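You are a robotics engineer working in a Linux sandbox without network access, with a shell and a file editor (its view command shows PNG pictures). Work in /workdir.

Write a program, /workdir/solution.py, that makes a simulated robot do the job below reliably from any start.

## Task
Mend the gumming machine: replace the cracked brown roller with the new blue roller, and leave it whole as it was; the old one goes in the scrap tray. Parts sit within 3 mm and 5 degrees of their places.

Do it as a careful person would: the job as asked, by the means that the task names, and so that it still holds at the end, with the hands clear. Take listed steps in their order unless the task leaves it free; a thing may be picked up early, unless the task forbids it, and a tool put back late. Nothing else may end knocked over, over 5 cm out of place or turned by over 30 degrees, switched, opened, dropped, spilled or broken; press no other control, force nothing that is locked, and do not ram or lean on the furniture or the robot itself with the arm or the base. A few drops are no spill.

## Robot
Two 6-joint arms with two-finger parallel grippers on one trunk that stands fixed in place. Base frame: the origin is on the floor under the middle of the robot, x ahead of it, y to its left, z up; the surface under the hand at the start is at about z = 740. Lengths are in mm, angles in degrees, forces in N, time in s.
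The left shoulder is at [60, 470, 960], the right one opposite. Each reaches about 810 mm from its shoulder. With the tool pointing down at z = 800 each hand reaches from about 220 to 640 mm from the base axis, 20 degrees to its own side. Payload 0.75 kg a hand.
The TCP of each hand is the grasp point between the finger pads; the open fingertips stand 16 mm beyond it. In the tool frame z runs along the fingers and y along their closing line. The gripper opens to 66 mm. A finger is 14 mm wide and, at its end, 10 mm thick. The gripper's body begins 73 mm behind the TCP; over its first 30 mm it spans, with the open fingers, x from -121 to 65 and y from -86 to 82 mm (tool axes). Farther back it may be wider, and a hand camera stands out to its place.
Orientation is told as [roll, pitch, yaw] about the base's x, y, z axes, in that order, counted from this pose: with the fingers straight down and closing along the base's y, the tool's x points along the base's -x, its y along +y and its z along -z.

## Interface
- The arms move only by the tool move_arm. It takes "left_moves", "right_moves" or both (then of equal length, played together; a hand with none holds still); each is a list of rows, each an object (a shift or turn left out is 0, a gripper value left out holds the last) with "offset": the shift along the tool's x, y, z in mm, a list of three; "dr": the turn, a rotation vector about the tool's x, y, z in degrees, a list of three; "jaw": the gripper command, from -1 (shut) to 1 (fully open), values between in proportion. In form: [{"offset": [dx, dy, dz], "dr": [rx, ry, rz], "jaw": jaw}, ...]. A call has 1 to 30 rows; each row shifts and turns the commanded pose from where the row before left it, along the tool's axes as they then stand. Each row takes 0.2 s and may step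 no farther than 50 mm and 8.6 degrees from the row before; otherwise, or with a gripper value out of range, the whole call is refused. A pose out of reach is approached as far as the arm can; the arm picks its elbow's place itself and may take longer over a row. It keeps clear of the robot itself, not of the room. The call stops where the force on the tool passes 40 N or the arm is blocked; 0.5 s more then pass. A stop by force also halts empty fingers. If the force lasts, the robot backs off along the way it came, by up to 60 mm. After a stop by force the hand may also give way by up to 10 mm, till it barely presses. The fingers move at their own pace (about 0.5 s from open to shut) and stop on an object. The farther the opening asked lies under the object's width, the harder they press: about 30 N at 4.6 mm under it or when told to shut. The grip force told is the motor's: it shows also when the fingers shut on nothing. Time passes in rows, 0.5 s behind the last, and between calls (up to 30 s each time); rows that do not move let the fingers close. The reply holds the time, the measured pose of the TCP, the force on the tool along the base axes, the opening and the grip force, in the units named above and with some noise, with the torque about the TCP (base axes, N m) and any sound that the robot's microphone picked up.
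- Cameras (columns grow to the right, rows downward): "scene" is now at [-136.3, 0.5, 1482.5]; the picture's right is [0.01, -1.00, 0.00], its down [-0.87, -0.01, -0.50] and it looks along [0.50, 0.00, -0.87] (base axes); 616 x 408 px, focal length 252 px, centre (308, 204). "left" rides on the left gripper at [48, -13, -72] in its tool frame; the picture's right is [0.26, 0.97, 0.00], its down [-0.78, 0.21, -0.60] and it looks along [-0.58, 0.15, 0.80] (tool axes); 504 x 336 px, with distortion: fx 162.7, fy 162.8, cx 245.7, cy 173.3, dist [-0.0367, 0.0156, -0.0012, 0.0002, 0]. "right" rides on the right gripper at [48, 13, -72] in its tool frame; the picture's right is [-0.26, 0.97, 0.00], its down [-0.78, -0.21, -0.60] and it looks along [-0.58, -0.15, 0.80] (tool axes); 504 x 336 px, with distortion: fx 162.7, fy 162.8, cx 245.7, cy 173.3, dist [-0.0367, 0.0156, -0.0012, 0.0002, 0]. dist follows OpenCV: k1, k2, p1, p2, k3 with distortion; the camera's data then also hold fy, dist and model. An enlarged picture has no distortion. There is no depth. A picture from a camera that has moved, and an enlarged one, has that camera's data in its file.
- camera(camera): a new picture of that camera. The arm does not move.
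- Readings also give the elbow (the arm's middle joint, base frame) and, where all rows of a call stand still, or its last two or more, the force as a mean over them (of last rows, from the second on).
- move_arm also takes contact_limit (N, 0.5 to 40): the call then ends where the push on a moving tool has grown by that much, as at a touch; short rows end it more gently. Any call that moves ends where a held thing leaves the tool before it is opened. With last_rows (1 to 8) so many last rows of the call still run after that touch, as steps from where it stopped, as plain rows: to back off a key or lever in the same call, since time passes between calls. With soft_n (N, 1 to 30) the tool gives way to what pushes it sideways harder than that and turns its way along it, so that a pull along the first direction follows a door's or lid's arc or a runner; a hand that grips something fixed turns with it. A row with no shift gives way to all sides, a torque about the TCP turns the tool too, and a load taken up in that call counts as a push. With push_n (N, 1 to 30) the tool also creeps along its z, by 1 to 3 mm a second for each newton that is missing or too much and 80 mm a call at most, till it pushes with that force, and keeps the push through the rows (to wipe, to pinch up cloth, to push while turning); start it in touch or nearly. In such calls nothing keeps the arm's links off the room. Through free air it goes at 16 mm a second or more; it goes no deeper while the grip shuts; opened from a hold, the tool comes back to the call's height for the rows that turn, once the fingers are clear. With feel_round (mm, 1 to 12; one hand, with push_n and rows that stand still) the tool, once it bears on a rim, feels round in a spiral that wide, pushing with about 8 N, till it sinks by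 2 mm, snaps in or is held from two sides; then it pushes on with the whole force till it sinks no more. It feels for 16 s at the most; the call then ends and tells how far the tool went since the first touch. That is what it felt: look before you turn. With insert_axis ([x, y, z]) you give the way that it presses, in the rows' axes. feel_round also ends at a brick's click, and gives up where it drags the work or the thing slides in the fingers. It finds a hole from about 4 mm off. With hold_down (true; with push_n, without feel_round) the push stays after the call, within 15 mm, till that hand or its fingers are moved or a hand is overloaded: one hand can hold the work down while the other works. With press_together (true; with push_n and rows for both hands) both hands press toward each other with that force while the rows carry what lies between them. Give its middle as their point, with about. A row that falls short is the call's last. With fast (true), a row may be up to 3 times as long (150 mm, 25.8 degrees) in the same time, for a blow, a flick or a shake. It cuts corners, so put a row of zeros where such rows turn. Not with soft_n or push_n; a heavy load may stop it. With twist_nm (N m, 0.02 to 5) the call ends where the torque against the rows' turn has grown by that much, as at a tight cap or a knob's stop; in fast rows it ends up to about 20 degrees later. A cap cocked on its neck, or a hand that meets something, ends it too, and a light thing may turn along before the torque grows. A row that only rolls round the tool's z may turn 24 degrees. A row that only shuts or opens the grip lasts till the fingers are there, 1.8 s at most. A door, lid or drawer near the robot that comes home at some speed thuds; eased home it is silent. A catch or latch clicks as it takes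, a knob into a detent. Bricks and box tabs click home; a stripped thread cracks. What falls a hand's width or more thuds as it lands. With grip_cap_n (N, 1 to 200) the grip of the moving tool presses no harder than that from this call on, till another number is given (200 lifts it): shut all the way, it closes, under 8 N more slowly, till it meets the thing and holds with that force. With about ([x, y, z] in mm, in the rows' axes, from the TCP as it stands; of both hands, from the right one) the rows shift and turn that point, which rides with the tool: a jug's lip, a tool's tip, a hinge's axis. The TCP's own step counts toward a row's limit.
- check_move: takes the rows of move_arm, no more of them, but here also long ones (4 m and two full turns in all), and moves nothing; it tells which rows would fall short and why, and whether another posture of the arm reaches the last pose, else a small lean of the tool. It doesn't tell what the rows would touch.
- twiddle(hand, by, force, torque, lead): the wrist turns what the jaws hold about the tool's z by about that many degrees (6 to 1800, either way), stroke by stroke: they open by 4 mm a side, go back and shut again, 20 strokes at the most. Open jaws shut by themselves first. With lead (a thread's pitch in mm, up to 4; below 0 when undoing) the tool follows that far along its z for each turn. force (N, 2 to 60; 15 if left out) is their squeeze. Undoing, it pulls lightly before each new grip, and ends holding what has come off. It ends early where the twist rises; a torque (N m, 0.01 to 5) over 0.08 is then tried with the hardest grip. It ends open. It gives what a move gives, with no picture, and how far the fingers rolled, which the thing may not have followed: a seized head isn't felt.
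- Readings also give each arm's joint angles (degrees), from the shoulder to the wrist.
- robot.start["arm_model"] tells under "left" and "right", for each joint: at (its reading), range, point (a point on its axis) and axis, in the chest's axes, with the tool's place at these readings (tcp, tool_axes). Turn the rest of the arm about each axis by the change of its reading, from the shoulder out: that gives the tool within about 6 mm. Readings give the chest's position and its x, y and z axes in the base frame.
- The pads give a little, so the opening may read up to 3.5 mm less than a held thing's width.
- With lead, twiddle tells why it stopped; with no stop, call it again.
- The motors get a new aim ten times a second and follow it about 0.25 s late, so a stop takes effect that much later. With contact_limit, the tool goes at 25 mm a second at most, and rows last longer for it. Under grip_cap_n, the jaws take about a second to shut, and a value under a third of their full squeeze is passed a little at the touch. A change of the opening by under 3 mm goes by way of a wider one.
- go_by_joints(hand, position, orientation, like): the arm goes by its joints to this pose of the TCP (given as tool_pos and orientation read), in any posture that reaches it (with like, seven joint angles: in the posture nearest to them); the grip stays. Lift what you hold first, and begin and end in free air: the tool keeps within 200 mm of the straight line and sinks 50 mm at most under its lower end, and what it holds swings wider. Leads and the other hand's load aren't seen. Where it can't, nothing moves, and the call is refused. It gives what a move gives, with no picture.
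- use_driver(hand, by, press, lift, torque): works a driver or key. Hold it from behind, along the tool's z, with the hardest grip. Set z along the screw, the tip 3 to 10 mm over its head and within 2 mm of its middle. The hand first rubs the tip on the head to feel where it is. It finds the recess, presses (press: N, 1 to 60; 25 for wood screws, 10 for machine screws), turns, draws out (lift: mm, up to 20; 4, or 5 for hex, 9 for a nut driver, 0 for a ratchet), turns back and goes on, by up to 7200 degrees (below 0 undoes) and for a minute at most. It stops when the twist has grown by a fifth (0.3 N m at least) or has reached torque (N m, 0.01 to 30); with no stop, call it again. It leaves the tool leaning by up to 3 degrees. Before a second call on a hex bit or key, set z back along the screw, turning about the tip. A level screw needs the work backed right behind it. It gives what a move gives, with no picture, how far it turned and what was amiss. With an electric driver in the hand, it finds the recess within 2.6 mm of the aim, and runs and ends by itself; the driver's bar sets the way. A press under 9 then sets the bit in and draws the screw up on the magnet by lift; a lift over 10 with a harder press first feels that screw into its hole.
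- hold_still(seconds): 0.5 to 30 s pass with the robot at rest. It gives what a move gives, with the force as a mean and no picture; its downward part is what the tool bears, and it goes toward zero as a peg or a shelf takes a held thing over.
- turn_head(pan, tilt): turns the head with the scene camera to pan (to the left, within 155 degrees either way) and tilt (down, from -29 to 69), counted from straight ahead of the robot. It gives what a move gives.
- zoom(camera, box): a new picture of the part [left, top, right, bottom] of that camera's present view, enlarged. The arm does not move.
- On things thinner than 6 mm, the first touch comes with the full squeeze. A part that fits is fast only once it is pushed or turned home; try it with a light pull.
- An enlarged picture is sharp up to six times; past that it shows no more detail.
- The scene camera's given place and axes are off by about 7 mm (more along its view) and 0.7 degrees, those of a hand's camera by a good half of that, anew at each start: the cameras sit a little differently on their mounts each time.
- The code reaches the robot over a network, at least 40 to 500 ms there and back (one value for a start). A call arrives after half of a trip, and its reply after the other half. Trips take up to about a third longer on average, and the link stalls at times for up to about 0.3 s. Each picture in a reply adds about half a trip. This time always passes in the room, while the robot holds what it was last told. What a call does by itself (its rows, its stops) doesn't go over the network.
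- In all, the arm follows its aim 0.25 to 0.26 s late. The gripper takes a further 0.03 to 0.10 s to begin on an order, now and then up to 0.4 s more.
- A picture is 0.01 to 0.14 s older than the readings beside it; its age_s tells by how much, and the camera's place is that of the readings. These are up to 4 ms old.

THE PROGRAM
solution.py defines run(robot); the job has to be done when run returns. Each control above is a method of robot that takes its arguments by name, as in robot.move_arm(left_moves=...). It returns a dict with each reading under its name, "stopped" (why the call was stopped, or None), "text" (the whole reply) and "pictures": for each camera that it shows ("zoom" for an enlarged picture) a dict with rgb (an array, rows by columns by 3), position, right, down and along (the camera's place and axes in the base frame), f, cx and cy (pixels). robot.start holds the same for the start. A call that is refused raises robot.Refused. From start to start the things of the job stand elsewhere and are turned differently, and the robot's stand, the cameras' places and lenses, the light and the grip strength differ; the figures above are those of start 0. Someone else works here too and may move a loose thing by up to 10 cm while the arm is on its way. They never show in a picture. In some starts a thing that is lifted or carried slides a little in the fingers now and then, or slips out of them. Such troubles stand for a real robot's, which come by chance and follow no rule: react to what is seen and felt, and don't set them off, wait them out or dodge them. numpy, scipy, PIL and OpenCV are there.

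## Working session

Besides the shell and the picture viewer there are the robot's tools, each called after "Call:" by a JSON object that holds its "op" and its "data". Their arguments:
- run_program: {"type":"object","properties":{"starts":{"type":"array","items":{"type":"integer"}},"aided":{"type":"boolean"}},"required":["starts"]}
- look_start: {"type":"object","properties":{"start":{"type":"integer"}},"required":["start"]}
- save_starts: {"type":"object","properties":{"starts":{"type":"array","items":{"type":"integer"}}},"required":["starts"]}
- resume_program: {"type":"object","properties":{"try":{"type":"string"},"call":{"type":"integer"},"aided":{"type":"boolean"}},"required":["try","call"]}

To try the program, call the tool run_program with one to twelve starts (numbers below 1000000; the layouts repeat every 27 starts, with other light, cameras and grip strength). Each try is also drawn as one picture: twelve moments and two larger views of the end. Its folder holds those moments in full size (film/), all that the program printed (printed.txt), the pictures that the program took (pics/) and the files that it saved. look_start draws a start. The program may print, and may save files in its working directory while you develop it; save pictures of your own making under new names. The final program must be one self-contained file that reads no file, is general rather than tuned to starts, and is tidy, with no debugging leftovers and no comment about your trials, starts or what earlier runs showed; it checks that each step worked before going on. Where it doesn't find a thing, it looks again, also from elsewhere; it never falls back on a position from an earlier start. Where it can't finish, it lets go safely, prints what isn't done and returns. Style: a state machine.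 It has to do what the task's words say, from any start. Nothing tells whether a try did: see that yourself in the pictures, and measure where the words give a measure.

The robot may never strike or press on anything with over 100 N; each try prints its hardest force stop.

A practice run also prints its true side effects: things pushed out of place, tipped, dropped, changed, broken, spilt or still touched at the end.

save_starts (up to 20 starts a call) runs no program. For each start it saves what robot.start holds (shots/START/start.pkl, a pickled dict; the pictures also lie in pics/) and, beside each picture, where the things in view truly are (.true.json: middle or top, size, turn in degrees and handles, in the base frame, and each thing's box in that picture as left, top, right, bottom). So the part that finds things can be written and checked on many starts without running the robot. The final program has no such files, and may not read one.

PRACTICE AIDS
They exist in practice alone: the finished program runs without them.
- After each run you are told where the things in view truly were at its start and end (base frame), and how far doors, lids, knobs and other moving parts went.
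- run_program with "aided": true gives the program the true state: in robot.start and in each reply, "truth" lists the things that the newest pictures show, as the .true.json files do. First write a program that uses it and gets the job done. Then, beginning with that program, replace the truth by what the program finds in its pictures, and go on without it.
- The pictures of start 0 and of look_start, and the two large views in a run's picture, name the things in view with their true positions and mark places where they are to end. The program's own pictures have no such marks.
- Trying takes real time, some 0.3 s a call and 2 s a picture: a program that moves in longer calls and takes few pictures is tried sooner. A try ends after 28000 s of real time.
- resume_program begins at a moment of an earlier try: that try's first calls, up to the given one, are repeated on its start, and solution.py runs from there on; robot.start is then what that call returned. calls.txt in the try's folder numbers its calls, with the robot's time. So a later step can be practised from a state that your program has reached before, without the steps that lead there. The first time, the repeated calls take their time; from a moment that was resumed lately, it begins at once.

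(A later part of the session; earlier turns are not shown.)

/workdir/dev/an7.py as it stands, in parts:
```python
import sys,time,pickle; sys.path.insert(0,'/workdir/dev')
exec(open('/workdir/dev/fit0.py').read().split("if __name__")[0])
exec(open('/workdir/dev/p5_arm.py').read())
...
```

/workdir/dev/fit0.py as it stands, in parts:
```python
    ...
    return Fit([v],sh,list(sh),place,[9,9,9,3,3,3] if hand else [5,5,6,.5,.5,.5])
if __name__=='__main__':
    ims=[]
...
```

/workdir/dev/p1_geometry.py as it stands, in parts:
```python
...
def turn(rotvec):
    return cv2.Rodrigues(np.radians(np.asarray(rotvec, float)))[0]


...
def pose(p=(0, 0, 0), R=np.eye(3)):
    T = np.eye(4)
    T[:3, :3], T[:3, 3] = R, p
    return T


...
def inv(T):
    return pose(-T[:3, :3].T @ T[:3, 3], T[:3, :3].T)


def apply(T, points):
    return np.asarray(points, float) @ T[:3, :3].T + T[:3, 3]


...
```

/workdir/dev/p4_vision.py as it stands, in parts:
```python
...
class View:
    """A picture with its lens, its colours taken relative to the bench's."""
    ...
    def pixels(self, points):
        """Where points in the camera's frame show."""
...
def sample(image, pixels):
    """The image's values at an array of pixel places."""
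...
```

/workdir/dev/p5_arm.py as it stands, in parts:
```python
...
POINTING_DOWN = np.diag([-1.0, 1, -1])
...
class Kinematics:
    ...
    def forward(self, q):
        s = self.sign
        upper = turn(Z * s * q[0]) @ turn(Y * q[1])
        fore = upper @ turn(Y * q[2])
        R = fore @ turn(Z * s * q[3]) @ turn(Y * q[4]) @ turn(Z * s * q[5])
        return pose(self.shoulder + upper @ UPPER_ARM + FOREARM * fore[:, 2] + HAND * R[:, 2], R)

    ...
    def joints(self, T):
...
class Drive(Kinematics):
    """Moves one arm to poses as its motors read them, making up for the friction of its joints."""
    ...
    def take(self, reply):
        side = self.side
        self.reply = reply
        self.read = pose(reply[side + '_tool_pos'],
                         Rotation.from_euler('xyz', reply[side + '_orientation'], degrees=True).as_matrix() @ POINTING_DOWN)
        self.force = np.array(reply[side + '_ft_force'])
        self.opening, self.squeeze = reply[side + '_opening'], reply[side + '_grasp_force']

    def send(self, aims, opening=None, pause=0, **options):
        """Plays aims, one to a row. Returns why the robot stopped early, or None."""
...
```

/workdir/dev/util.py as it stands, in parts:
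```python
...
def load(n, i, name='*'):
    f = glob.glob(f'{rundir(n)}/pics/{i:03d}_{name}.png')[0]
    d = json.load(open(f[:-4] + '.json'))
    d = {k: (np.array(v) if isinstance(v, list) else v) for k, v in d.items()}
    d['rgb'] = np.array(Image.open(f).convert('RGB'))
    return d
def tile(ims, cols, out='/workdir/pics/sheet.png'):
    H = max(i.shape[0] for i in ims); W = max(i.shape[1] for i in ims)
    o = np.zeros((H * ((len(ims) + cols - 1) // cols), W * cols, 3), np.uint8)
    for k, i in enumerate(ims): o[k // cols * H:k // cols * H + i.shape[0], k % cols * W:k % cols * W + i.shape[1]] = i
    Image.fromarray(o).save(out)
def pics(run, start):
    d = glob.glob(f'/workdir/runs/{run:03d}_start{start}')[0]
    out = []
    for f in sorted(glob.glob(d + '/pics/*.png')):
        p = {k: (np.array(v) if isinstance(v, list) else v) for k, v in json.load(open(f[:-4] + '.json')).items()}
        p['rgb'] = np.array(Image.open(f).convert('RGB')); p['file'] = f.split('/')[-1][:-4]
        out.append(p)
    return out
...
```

View /workdir/start0/pics/000_scene.png

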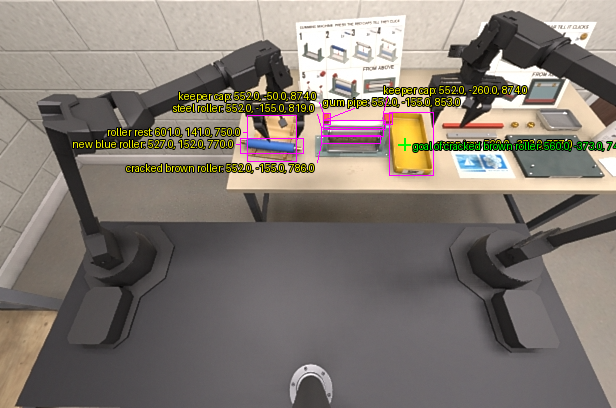

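```bash
cd /workdir && sed -n '/^def run/,$p' solution.py; cat dev/base.py; ls runs/004_start2/pics runs/007_start6; cat shots/2/pics/000_scene.true.json | head -c 3000
```

```text
def run(robot):
    log = []; rng = np.random.default_rng(2)
    M = np.array([t for t in robot.start['truth'] if t['name'] == 'steel roller'][0]['centre']) - [0, 0, 79]
    A = {h: Drive(robot, h) for h in ('left', 'right')}
    home = {h: pose([250, -a.sign * 400, 1050], turn(Z * 20 * a.sign) @ POINTING_DOWN) for h, a in A.items()}
    for h, a in A.items(): a.run([home[h]])
    for h, a in A.items():
        s = a.sign
        a.run([pose([400, -s * 250, 1000], grasp(s, 0, 0))])
        log.append(('fing', h, a.opening, robot.zoom(camera=h, box=[150, 90, 350, 223])['pictures']['zoom']))
        for P, al, be, n in [([0, -s * 105, 200], 0, 5, 8), ([0, -s * 20, 190], 15, 15, 8), ([-60, -s * 60, 230], 0, 0, 1), ([0, -s * 50, 200], 30, 30, 1), ([-100, -s * 100, 150], 10, 30, 1), ([-30, -s * 160, 200], 5, 0, 1)]:
            T0 = a.within_reach(pose(M + P, grasp(s, al, be)), 590)
            a.run([shifted(a.read, [0, 0, 0]), shifted(T0, [0, -s * 15, 25])])
            for i in range(n):
                T = pose(T0[:3, 3] + rng.uniform(-4, 4, 3), turn(rng.uniform(-1.2, 1.2, 3)) @ T0[:3, :3]); errs = []
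                for k in range(5):
                    a.run([T], 10, pause=1); errs.append(unstep(inv(T) @ a.read))
                log.append(('pose', h, a.read, errs, robot.zoom(camera=h, box=[100, 0, 400, 200])['pictures']['zoom']))
            a.run([shifted(T0, [0, -s * 25, 25])])
        a.run([home[h]])
    pickle.dump((M, log), open('log.pkl', 'wb'))
import numpy as np, pickle, time
from scipy.spatial.transform import Rotation as Rot
np.set_printoptions(precision=1, suppress=True, linewidth=170)
R0 = np.diag([-1., 1., -1.])
def rpy2R(o): return Rot.from_euler('xyz', o, degrees=True).as_matrix() @ R0
def R2rpy(R): return Rot.from_matrix(R @ R0).as_euler('xyz', degrees=True)
class Dev:
    def __init__(s, robot):
        s.r = robot; s.last = robot.start; s.cmd = {}; s.log = []
        for h in ('left', 'right'): s.sync(h)
    def meas(s, h): return np.array(s.last[h + '_tool_pos'], float), rpy2R(s.last[h + '_orientation'])
    def sync(s, h): s.cmd[h] = s.meas(h)
    def rows(s, h, p, R, step=30, rstep=6, jaw=None):
        p0, Ra = s.cmd[h]
        rv = Rot.from_matrix(Ra.T @ R).as_rotvec(degrees=True)
        n = int(max(1, np.ceil(np.linalg.norm(p - p0) / step), np.ceil(np.linalg.norm(rv) / rstep)))
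        out = []; Rc = Ra
        for i in range(n):
            row = dict(offset=(Rc.T @ (p - p0) / n).tolist(), dr=(rv / n).tolist())
            if jaw is not None: row['jaw'] = jaw
            out.append(row); Rc = Rc @ Rot.from_rotvec(rv / n, degrees=True).as_matrix()
        return out
    def go(s, h, p, R=None, step=30, rstep=6, jaw=None, tail=0, **kw):
        p = np.array(p, float)
        if R is None: R = s.cmd[h][1]
        rows = s.rows(h, p, R, step, rstep, jaw) + [dict(offset=[0, 0, 0])] * tail
        while rows:
            s.last = s.r.move_arm(**{h + '_moves': rows[:30]}, **kw); rows = rows[30:]
            if s.last['stopped']: break
        s.cmd[h] = (p, R); s.show(h); return s.last
    def show(s, h):
        p, R = s.meas(h); pc, Rc = s.cmd[h]
        print('%5.1f' % s.last['time'], h, 'cmd', pc, 'err', p - pc, 'rot', Rot.from_matrix(R @ Rc.T).as_rotvec(degrees=True), 'F', s.last[h + '_ft_force'], 'op', s.last[h + '_opening'], s.last[h + '_grasp_force'], 'q', s.last[h + '_joint angles'], s.last['stopped'], list(s.last.get('pictures', {})))
def orient(axis, close):
    z = np.array(axis, float); z /= np.linalg.norm(z)
    y = np.array(close, float); y = y - z * (y @ z); y /= np.linalg.norm(y)
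    return np.c_[np.cross(y, z), y, z]
def proj(pic, P):
    d = np.array(P, float) - pic['position']
    x = d @ pic['right'] / (d @ pic['along']); y = d @ pic['down'] / (d @ pic['along'])
    if 'dist' in pic:
        k1, k2, p1, p2, k3 = pic['dist']; r2 = x * x + y * y; g = 1 + k1 * r2 + k2 * r2 ** 2
        x, y = x * g + 2 * p1 * x * y + p2 * (r2 + 2 * x * x), y * g + p1 * (r2 + 2 * y * y) + 2 * p2 * x * y
    return np.stack([pic['cx'] + pic['f'] * x, pic['cy'] + pic.get('fy', pic['f']) * y], -1)
def zoom_at(robot, cam, pic, P, k=6):
    H, W = pic['rgb'].shape[:2]; u, v = proj(pic, P); w, h = W / k / 2, H / k / 2
    u = np.clip(u, w, W - w); v = np.clip(v, h, H - h)
    return robot.zoom(camera=cam, box=[float(u - w), float(v - h), float(u + w), float(v + h)])
def Rz(a): c, s = np.cos(a), np.sin(a); return np.array([[c, -s, 0], [s, c, 0], [0, 0, 1.]])
def Ry(a): c, s = np.cos(a), np.sin(a); return np.array([[c, 0, s], [0, 1., 0], [-s, 0, c]])
def fk(h, q):
    s = -1 if h == 'left' else 1
    q = np.radians(q); A = Rz(s * q[0])
    W = np.array([60, -s * 470, 960]) + A @ (Ry(q[1]) @ [59.55, 0, 300] + Ry(q[1] + q[2]) @ [0, 0, 300])
    R = A @ Ry(q[1] + q[2]) @ Rz(s * q[3]) @ Ry(q[4]) @ Rz(s * q[5])
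    return W + 199.7 * R[:, 2], R
def ik(h, p, R):
    s = -1 if h == 'left' else 1
    W = np.array(p) - 199.7 * R[:, 2] - [60, -s * 470, 960]
    a = np.arctan2(W[1], W[0]); r = np.hypot(W[0], W[1]); D = np.hypot(r, W[2]); L = np.hypot(59.55, 300); o = np.arctan2(59.55, 300)
    c = (D * D - L * L - 9e4) / (2 * L * 300)
    if c > 1: return None
    e = np.arccos(c); q2 = np.arctan2(r, W[2]) - np.arctan2(300 * np.sin(e), L + 300 * np.cos(e)) - o; q3 = e + o
    M = (Rz(a) @ Ry(q2 + q3)).T @ R
    return np.degrees([s * a, q2, q3, s * np.arctan2(M[1, 2], M[0, 2]), np.arccos(M[2, 2]), s * np.arctan2(M[2, 1], -M[2, 0])])
def point_at(cam, tgt, up):
    z = np.array(tgt, float) - cam; z /= np.linalg.norm(z)
    x = np.array(up, float); x = x - z * (x @ z); x /= np.linalg.norm(x)
    R = np.c_[x, np.cross(z, x), z] @ Ry(np.radians(10))
    return np.array(cam) - R @ [48, 0, -72], R
def shots(robot, cam, pts, k=6, full=True):
    pic = robot.camera(camera=cam)['pictures'][cam]
    for P in pts: zoom_at(robot, cam, pic, P, k)
    return pic
runs/004_start2/pics:
000_left.json
000_left.png
000_right.json
000_right.png
000_scene.json
000_scene.png
005_scene.json
005_scene.png
006_zoom.json
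006_zoom.png
007_zoom.json
007_zoom.png
008_zoom.json
008_zoom.png
011_right.json
011_right.png
012_zoom.json
012_zoom.png
017_right.json
017_right.png
018_zoom.json
018_zoom.png
023_right.json
023_right.png
024_zoom.json
024_zoom.png
029_right.json
029_right.png
030_zoom.json
030_zoom.png
036_left.json
036_left.png
037_zoom.json
037_zoom.png
042_left.json
042_left.png
043_zoom.json
043_zoom.png

runs/007_start6:
calls.txt
film
film.png
log.pkl
pics
printed.txt
solution.py
{"time_s": 0.0, "things": [{"name": "new blue roller", "centre": [388.0, 254.0, 770.0], "size": [240.0, 36.0, 36.0], "yaw": -106.0, "tilt": 0, "foot_top_z": [752.0, 788.0], "box": [212, 255, 273, 277]}, {"name": "steel roller", "centre": [452.0, -55.0, 819.0], "size": [240.0, 30.0, 30.0], "yaw": -90.0, "tilt": 0, "foot_top_z": [804.0, 834.0], "box": [295, 240, 356, 249]}, {"name": "gum pipe", "centre": [452.0, -55.0, 853.0], "size": [226.0, 28.0, 18.0], "yaw": -90.0, "tilt": 0, "foot_top_z": [844.0, 862.0], "box": [301, 234, 357, 243]}, {"name": "keeper cap", "centre": [452.0, 50.0, 874.0], "size": [24.0, 38.0, 24.0], "yaw": -90.0, "tilt": 0, "foot_top_z": [862.0, 886.0], "box": [295, 227, 303, 238]}, {"name": "keeper cap", "centre": [452.0, -160.0, 874.0], "size": [24.0, 38.0, 24.0], "yaw": -90.0, "tilt": 0, "foot_top_z": [862.0, 886.0], "box": [357, 229, 364, 239]}, {"name": "cracked brown roller", "centre": [452.0, -55.0, 786.0], "size": [240.0, 36.0, 36.0], "yaw": -90.0, "tilt": 0, "foot_top_z": [768.0, 804.0], "box": [296, 247, 355, 255]}, {"name": "scrap", "top": [426.0, -293.0, 744.0], "size": [124.0, 284.0], "yaw": -91.0}, {"name": "roller rest", "centre": [460.0, 233.0, 750.0], "size": [170.0, 230.0, 21.0], "yaw": -106.0, "tilt": 0, "foot_top_z": [740.0, 761.0], "box": [217, 227, 285, 286]}, {"name":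 "scrap tray", "centre": [426.0, -293.0, 757.0], "size": [130.0, 290.0, 35.0], "yaw": -91.0, "tilt": 0, "foot_top_z": [740.0, 775.0], "box": [369, 229, 424, 302]}, {"name": "leaflet", "centre": [747.0, 54.0, 873.0], "size": [420.0, 193.0, 265.0], "yaw": -86.0, "tilt": 0, "foot_top_z": [740.0, 1005.0], "box": [251, 149, 351, 221]}]}
```

```bash
cd /workdir/dev && python -c "
from util import *
P=pics(4,2)
ims=[p['rgb'] for p in P if p['file'] in ('006_zoom','007_zoom','012_zoom','018_zoom','024_zoom','030_zoom','037_zoom','043_zoom','008_zoom')]
tile(ims,3)"
```

```text
(no output)
```

View /workdir/pics/sheet.png

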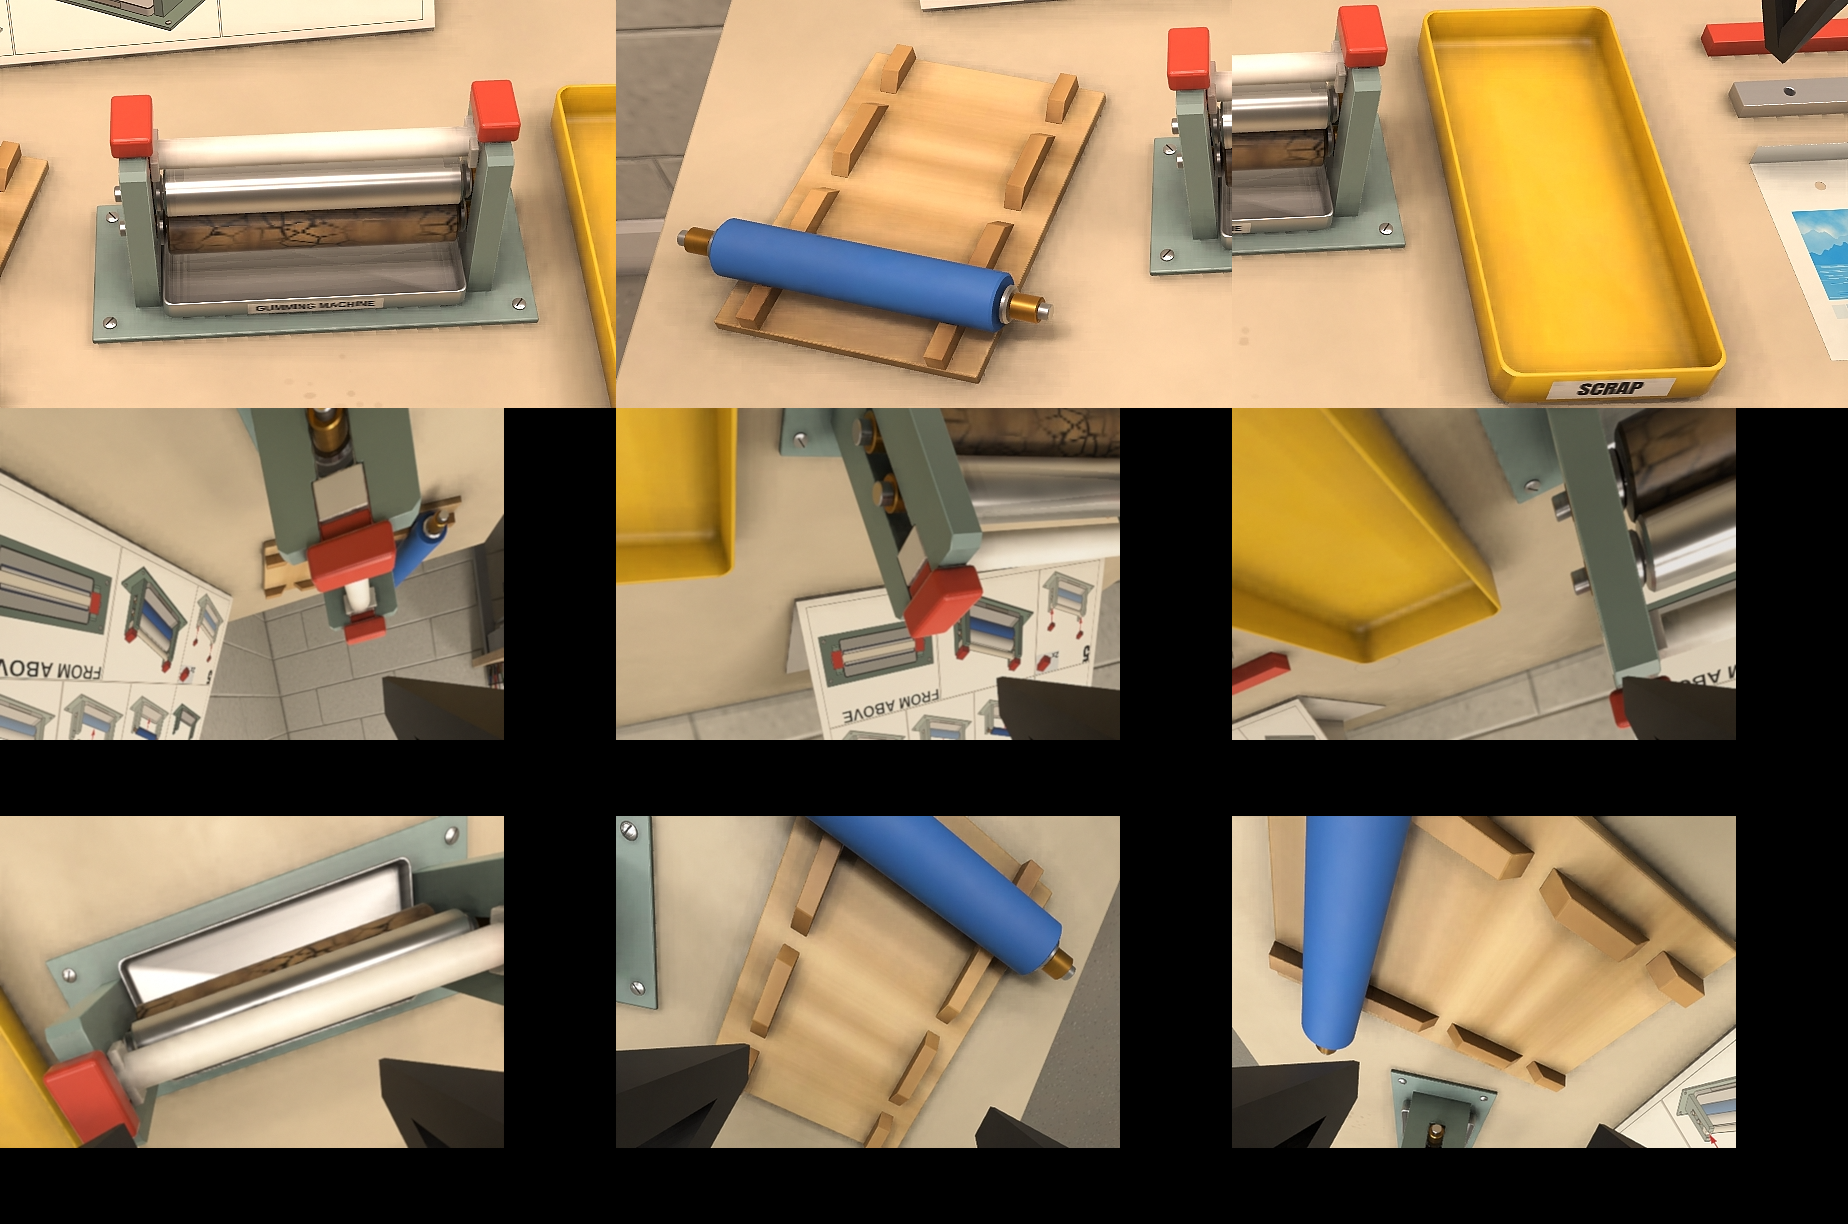

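```bash
cd /workdir && cat > dev/exp8.py <<'EOF'
import pickle
def grasp(s, al, be): return turn(Y * -be) @ turn(X * s * al) @ turn(Z * 90 * s) @ POINTING_DOWN
def run(robot):
    log = []; rng = np.random.default_rng(2)
    a = Drive(robot, 'right')
    for P, al in (([452, -160, 960], 5), ([452, -20, 960], 20)):
        T = pose(P, grasp(1, al, 5))
        a.run([T]); a.send([T], pause=2)
        q0 = a.joints(T)
        seq = list(np.arange(0, 1.8, .12)) + list(np.arange(1.8, -1.8, -.12)) + list(np.arange(-1.8, 1.8, .3)) + list(np.arange(1.8, -1.8, -.6)) + list(np.arange(-1.8, 1.9, .9))
        for k, d in enumerate(seq):
            c = q0 + d * np.array([1, 1, -1, 1, 1, 1])
            a.send([a.forward(c)])
            log.append((c, a.joints(a.read), a.force, a.reply['time']))
            if k % 20 == 19:
                a.take(robot.hold_still(seconds=2)); log.append((c, a.joints(a.read), a.force, a.reply['time']))
    pickle.dump(log, open('log.pkl', 'wb'))
EOF
cat dev/p1_geometry.py dev/p5_arm.py dev/exp8.py > solution.py
```

```text
(no output)
```

Call:
{"op": "run_program", "data": {"starts": [2]}}

```text
start 2: the program ran to its end; ended at 133 s after 150 calls; force stops 0; side effects: none; picture: runs/008_start2/film.png
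truly, at the start (base frame, mm): new blue roller middle [388.0, 254.0, 770.0], turned -106.0 degrees; steel roller middle [452.0, -55.0, 819.0], turned -90.0 degrees; gum pipe middle [452.0, -55.0, 853.0], turned -90.0 degrees; keeper cap middle [452.0, 50.0, 874.0], turned -90.0 degrees; keeper cap middle [452.0, -160.0, 874.0], turned -90.0 degrees; cracked brown roller middle [452.0, -55.0, 786.0], turned -90.0 degrees; scrap top [426.0, -293.0, 744.0], turned -91.0 degrees; roller rest middle [460.0, 233.0, 750.0], turned -106.0 degrees; scrap tray middle [426.0, -293.0, 757.0], turned -91.0 degrees; leaflet middle [747.0, 54.0, 873.0], turned -86.0 degrees
truly, at the end (base frame, mm): new blue roller middle [388.0, 254.0, 770.0], turned -106.0 degrees; steel roller middle [452.0, -55.0, 819.0], turned -90.0 degrees; gum pipe middle [452.0, -55.0, 853.0], turned -90.0 degrees; keeper cap middle [452.0, 50.0, 874.0], turned -90.0 degrees; keeper cap middle [452.0, -160.0, 874.0], turned -90.0 degrees; cracked brown roller middle [452.0, -55.0, 786.0], turned -90.0 degrees; scrap top [426.0, -293.0, 744.0], turned -91.0 degrees; roller rest middle [460.0, 233.0, 750.0], turned -106.0 degrees; leaflet middle [747.0, 54.0, 873.0], turned -86.0 degrees; scrap tray middle [426.0, -293.0, 757.0], turned -91.0 degrees
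```

```bash
cd /workdir && python -c "
import pickle,numpy as np
np.set_printoptions(formatter={'float':lambda v:'%6.2f'%v},linewidth=200)
L=pickle.load(open('runs/008_start2/log.pkl','rb'))
c0=L[0][0]
for c,q,f,t in L[:72]: print('%5.1f'%t,'%5.2f'%(c-c0)[0],q-c0,' err',q-c,f)
"
```

```text
  5.8  0.00 [ -0.01   0.65  -0.63   0.28   0.45  -0.26]  err [ -0.01   0.65  -0.63   0.28   0.45  -0.26] [ -0.60   0.30  -0.80]
  6.5  0.12 [ -0.02   0.63  -0.63   0.28   0.46  -0.27]  err [ -0.14   0.51  -0.51   0.16   0.34  -0.39] [ -2.90  -1.40  -0.40]
  7.3  0.24 [ -0.02   0.63  -0.63   0.28   0.46  -0.27]  err [ -0.26   0.39  -0.39   0.04   0.22  -0.51] [  1.10   0.00   0.80]
  8.1  0.36 [  0.02   0.61  -0.61   0.46   0.70  -0.17]  err [ -0.34   0.25  -0.25   0.10   0.34  -0.53] [ -2.40  -3.50  -1.50]
  8.8  0.48 [  0.02   0.67  -0.69   0.55   1.01  -0.11]  err [ -0.46   0.19  -0.21   0.07   0.53  -0.59] [ -4.30  -3.90  -1.80]
  9.6  0.60 [  0.07   0.60  -0.58   0.81   0.65  -0.10]  err [ -0.53  -0.00   0.02   0.21   0.05  -0.70] [  0.00  -1.10   1.80]
 10.4  0.72 [  0.22   0.66  -0.63   0.89   0.58  -0.07]  err [ -0.50  -0.06   0.09   0.17  -0.14  -0.79] [ -0.40  -0.20   0.70]
 11.2  0.84 [  0.32   0.68  -0.67   0.99   0.76   0.11]  err [ -0.52  -0.16   0.17   0.15  -0.08  -0.73] [ -3.50  -4.40   0.90]
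 11.9  0.96 [  0.54   0.69  -0.72   0.97   0.79   0.33]  err [ -0.42  -0.27   0.24   0.01  -0.17  -0.63] [ -3.90  -4.30  -1.10]
 12.7  1.08 [  0.69   0.83  -0.73   1.23   0.83   0.41]  err [ -0.39  -0.25   0.35   0.15  -0.25  -0.67] [ -2.60  -3.60  -1.10]
 13.5  1.20 [  0.83   0.92  -0.76   1.40   0.99   0.50]  err [ -0.37  -0.28   0.44   0.20  -0.21  -0.70] [ -4.40  -5.90  -0.40]
 14.2  1.32 [  0.96   0.97  -0.79   1.45   1.04   0.61]  err [ -0.36  -0.35   0.53   0.13  -0.28  -0.71] [ -2.50  -3.10   0.80]
 15.0  1.44 [  1.11   1.15  -0.83   1.54   1.20   0.83]  err [ -0.33  -0.29   0.61   0.10  -0.24  -0.61] [ -6.20  -5.80  -1.30]
 15.8  1.56 [  1.19   1.15  -0.82   1.68   1.20   0.88]  err [ -0.37  -0.41   0.74   0.12  -0.36  -0.68] [ -4.10  -5.00  -0.90]
 16.5  1.68 [  1.24   1.42  -1.16   1.85   1.64   0.88]  err [ -0.44  -0.26   0.52   0.17  -0.04  -0.80] [ -5.90  -5.60  -2.30]
 17.3  1.80 [  1.42   1.46  -1.22   1.83   1.66   1.06]  err [ -0.38  -0.34   0.58   0.03  -0.14  -0.74] [ -4.70  -3.40  -0.50]
 18.1  1.80 [  1.43   1.48  -1.25   1.83   1.66   1.07]  err [ -0.37  -0.32   0.55   0.03  -0.14  -0.73] [ -5.00  -4.40  -0.40]
 18.9  1.68 [  1.45   1.49  -1.33   1.83   1.73   1.10]  err [ -0.23  -0.19   0.35   0.15   0.05  -0.58] [ -6.10  -5.50  -1.00]
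 19.6  1.56 [  1.46   1.51  -1.35   1.83   1.74   1.11]  err [ -0.10  -0.05   0.21   0.27   0.18  -0.45] [ -5.10  -4.80  -1.20]
 20.4  1.44 [  1.44   1.53  -1.39   1.77   1.67   1.11]  err [  0.00   0.09   0.05   0.33   0.23  -0.33] [ -1.70  -1.30   0.50]
 22.9  1.44 [  1.46   1.51  -1.35   1.70   1.58   1.14]  err [  0.02   0.07   0.09   0.26   0.14  -0.30] [ -1.30  -0.50   0.20]
 23.7  1.32 [  1.45   1.47  -1.27   1.72   1.40   1.13]  err [  0.13   0.15   0.05   0.40   0.08  -0.19] [  1.80   2.00   1.10]
 24.5  1.20 [  1.44   1.49  -1.30   1.73   1.42   1.02]  err [  0.24   0.29  -0.10   0.53   0.22  -0.18] [  0.90   1.10   0.80]
 25.3  1.08 [  1.28   1.50  -1.33   1.61   1.29   0.89]  err [  0.20   0.42  -0.25   0.53   0.21  -0.19] [  3.40   2.80   1.30]
 26.1  0.96 [  1.14   1.51  -1.32   1.62   1.26   0.85]  err [  0.18   0.55  -0.36   0.66   0.30  -0.11] [  2.90   3.10   1.30]
 26.8  0.84 [  1.07   1.48  -1.30   1.44   1.05   0.73]  err [  0.23   0.64  -0.46   0.60   0.21  -0.11] [  4.20   3.10   0.90]
 27.6  0.72 [  0.87   1.43  -1.23   1.46   1.04   0.52]  err [  0.15   0.71  -0.51   0.74   0.32  -0.20] [  2.30   3.00   0.10]
 28.4  0.60 [  0.79   1.46  -1.26   1.42   0.96   0.36]  err [  0.19   0.86  -0.66   0.82   0.36  -0.24] [  4.40   4.20   1.20]
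 29.3  0.48 [  0.72   1.43  -0.99   0.64   0.71   0.25]  err [  0.24   0.95  -0.51   0.16   0.23  -0.23] [  6.60   6.30   0.80]
 30.1  0.36 [  0.70   1.38  -0.75   0.73   0.46   0.21]  err [  0.34   1.02  -0.39   0.37   0.10  -0.15] [  6.40   5.30  -0.60]
 30.9  0.24 [  0.42   1.35  -0.74   0.71   0.47   0.34]  err [  0.18   1.11  -0.50   0.47   0.23   0.10] [  7.00   5.50   0.50]
 31.7  0.12 [  0.43   1.23  -0.54   0.29   0.33   0.35]  err [  0.31   1.11  -0.42   0.17   0.21   0.23] [  7.40   6.60   0.90]
 32.4  0.00 [  0.42   1.13  -0.38   0.30   0.27   0.22]  err [  0.42   1.13  -0.38   0.30   0.27   0.22] [  8.00   6.60   0.40]
 33.2 -0.12 [  0.24   1.04  -0.33   0.25   0.25   0.06]  err [  0.36   1.16  -0.45   0.37   0.37   0.18] [  5.50   6.50  -0.70]
 34.0 -0.24 [  0.10   0.77  -0.08   0.34  -0.15  -0.18]  err [  0.34   1.01  -0.32   0.58   0.09   0.06] [  7.10   5.70  -0.30]
 34.8 -0.36 [  0.00   0.64   0.08  -0.01  -0.29  -0.19]  err [  0.36   1.00  -0.28   0.35   0.07   0.17] [  7.40   6.10   1.20]
 35.5 -0.48 [ -0.15   0.64   0.03  -0.06  -0.18  -0.44]  err [  0.33   1.12  -0.45   0.42   0.30   0.04] [  4.80   5.00  -0.60]
 36.3 -0.60 [ -0.33   0.61   0.11  -0.05  -0.24  -0.52]  err [  0.27   1.21  -0.49   0.55   0.36   0.08] [  4.30   4.40  -0.40]
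 37.1 -0.72 [ -0.35   0.57   0.15  -0.39  -0.35  -0.55]  err [  0.37   1.29  -0.57   0.33   0.37   0.17] [  6.20   6.00  -0.30]
 37.8 -0.84 [ -0.51   0.36   0.35  -0.39  -0.69  -0.69]  err [  0.33   1.20  -0.49   0.45   0.15   0.15] [  6.40   6.00   0.50]
 38.6 -0.96 [ -0.88   0.30   0.40  -0.33  -0.68  -1.18]  err [  0.08   1.26  -0.56   0.63   0.28  -0.22] [  7.50   6.50   0.10]
 41.2 -0.96 [ -0.91   0.23   0.48  -0.33  -0.69  -1.22]  err [  0.05   1.19  -0.48   0.63   0.27  -0.26] [  6.50   5.00   0.50]
 42.0 -1.08 [ -0.91   0.08   0.67  -0.68  -0.85  -1.13]  err [  0.17   1.16  -0.41   0.40   0.23  -0.05] [  7.10   5.30   0.10]
 42.7 -1.20 [ -0.95   0.02   0.65  -0.66  -0.77  -1.27]  err [  0.25   1.22  -0.55   0.54   0.43  -0.07] [  6.30   4.80  -0.40]
 43.6 -1.32 [ -1.15  -0.03   0.71  -0.72  -0.72  -1.46]  err [  0.17   1.29  -0.61   0.60   0.60  -0.14] [  4.90   4.20  -0.40]
 44.4 -1.44 [ -1.17  -0.20   0.87  -1.00  -1.11  -1.59]  err [  0.27   1.24  -0.57   0.44   0.33  -0.15] [  5.70   5.30   1.30]
 45.2 -1.56 [ -1.35  -0.22   0.85  -1.06  -1.02  -1.77]  err [  0.21   1.34  -0.71   0.50   0.54  -0.21] [  6.60   4.50   0.00]
 45.9 -1.68 [ -1.39  -0.24   0.87  -1.06  -1.01  -1.81]  err [  0.29   1.44  -0.81   0.62   0.67  -0.13] [  6.20   5.50   0.20]
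 46.8 -1.80 [ -1.58  -0.50   1.17  -1.29  -1.25  -2.03]  err [  0.22   1.30  -0.63   0.51   0.55  -0.23] [  6.80   6.00  -0.10]
 47.6 -1.80 [ -1.59  -0.73   1.53  -1.38  -1.68  -2.00]  err [  0.21   1.07  -0.27   0.42   0.12  -0.20] [  7.00   5.90  -0.30]
 48.3 -1.50 [ -1.61  -0.78   1.62  -1.31  -1.78  -1.94]  err [ -0.11   0.72   0.12   0.19  -0.28  -0.44] [  6.10   3.90  -0.50]
 49.2 -1.20 [ -1.59  -0.73   1.52  -0.97  -1.23  -1.82]  err [ -0.39   0.47   0.32   0.23  -0.03  -0.62] [  0.10  -1.00  -1.70]
 50.0 -0.90 [ -1.40  -0.73   1.51  -0.56  -0.80  -1.64]  err [ -0.50   0.17   0.61   0.34   0.10  -0.74] [ -2.30  -3.30  -2.60]
 50.7 -0.60 [ -0.98  -0.74   1.43  -0.30  -0.81  -1.28]  err [ -0.38  -0.14   0.83   0.30  -0.21  -0.68] [ -4.30  -4.00  -1.40]
 51.5 -0.30 [ -0.65  -0.75   1.31  -0.21  -0.66  -0.87]  err [ -0.35  -0.45   1.01   0.09  -0.36  -0.57] [ -4.70  -4.60  -1.30]
 52.2  0.00 [ -0.44  -0.30   0.64  -0.03   0.01  -0.52]  err [ -0.44  -0.30   0.64  -0.03   0.01  -0.52] [ -5.60  -5.50  -1.20]
 53.0  0.30 [ -0.24  -0.11   0.53   0.68   0.03  -0.48]  err [ -0.54  -0.41   0.83   0.38  -0.27  -0.78] [ -6.20  -4.70  -1.30]
 53.8  0.60 [  0.04   0.30  -0.00   0.86   0.59  -0.16]  err [ -0.56  -0.30   0.60   0.26  -0.01  -0.76] [ -6.10  -5.20  -1.90]
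 54.6  0.90 [  0.47   0.72  -0.57   0.91   1.17   0.24]  err [ -0.43  -0.18   0.33   0.01   0.27  -0.66] [ -6.10  -6.40  -1.70]
 55.4  1.20 [  0.71   0.91  -0.72   1.51   1.26   0.54]  err [ -0.49  -0.29   0.48   0.31   0.06  -0.66] [ -5.90  -4.40  -1.40]
 56.1  1.50 [  0.95   1.24  -1.05   1.74   1.57   0.73]  err [ -0.55  -0.26   0.45   0.24   0.07  -0.77] [ -5.60  -5.60  -1.30]
 56.9  1.80 [  1.59   1.44  -1.20   1.74   1.57   1.35]  err [ -0.21  -0.36   0.60  -0.06  -0.23  -0.45] [ -4.00  -4.50  -0.20]
 59.5  1.80 [  1.61   1.48  -1.26   1.74   1.59   1.38]  err [ -0.19  -0.32   0.54  -0.06  -0.21  -0.42] [ -3.20  -3.50  -0.10]
 60.3  1.20 [  1.66   1.49  -1.28   1.63   1.31   1.36]  err [  0.46   0.29  -0.08   0.43   0.11   0.16] [  1.90   2.00   1.50]
 61.0  0.60 [  0.94   1.46  -1.24   0.92   1.17   0.71]  err [  0.34   0.86  -0.64   0.32   0.57   0.11] [  3.30   3.10   0.60]
 61.8  0.00 [  0.40   1.11  -0.25   0.17   0.01   0.24]  err [  0.40   1.11  -0.25   0.17   0.01   0.24] [  7.30   5.80   0.20]
 62.6 -0.60 [ -0.19   0.56   0.37  -0.34  -0.62  -0.31]  err [  0.41   1.16  -0.23   0.26  -0.02   0.29] [  7.10   6.20   0.90]
 63.3 -1.20 [ -0.78   0.10   0.68  -1.00  -0.93  -0.82]  err [  0.42   1.30  -0.52   0.20   0.27   0.38] [  7.40   5.40   0.80]
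 64.1 -1.80 [ -1.69  -0.66   1.65  -1.10  -1.95  -1.86]  err [  0.11   1.14  -0.15   0.70  -0.15  -0.06] [  7.30   5.70   0.40]
 64.9 -0.90 [ -1.46  -0.70   1.68  -0.64  -1.31  -1.78]  err [ -0.56   0.20   0.78   0.26  -0.41  -0.88] [ -1.60  -2.20  -2.40]
 65.7  0.00 [ -0.43  -0.47   0.88   0.26  -0.23  -0.86]  err [ -0.43  -0.47   0.88   0.26  -0.23  -0.86] [ -5.30  -5.20  -1.40]
 66.6  0.90 [  0.60   0.46  -0.13   1.20   0.73   0.51]  err [ -0.30  -0.44   0.77   0.30  -0.17  -0.39] [ -6.30  -6.70  -2.10]
```

```bash
cd /workdir/dev && cat > top.py <<'EOF'
exec(open('/workdir/dev/fit0.py').read().split("if __name__")[0])
ims=[]
for s in range(20):
    p=json.load(open(f'/workdir/shots/{s}/pics/000_scene.json')); p={k:(np.array(v) if isinstance(v,list) else v) for k,v in p.items()}
    p['rgb']=np.array(Image.open(f'/workdir/shots/{s}/pics/000_scene.png').convert('RGB'))
    v=View(p,'c',[1,1,1])
    xs=np.arange(800,200,-2.5); ys=np.arange(550,-600,-2.5)
    G=np.stack([*np.meshgrid(xs,ys,indexing='ij'),np.full((len(xs),len(ys)),740.)],-1)
    im=sample(v.rgb,v.pixels(apply(inv(v.told),G))).clip(0,255).astype(np.uint8).copy()
    cv2.putText(im,str(s),(4,230),0,.7,(255,255,0),2)
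    for sy in (470,-470): cv2.circle(im,(int((550-sy)/2.5),int((800-60)/2.5)),int(597/2.5),(0,255,0),1)
    ims.append(im)
tile(ims,4)
EOF
python top.py
```

```text
(no output)
```

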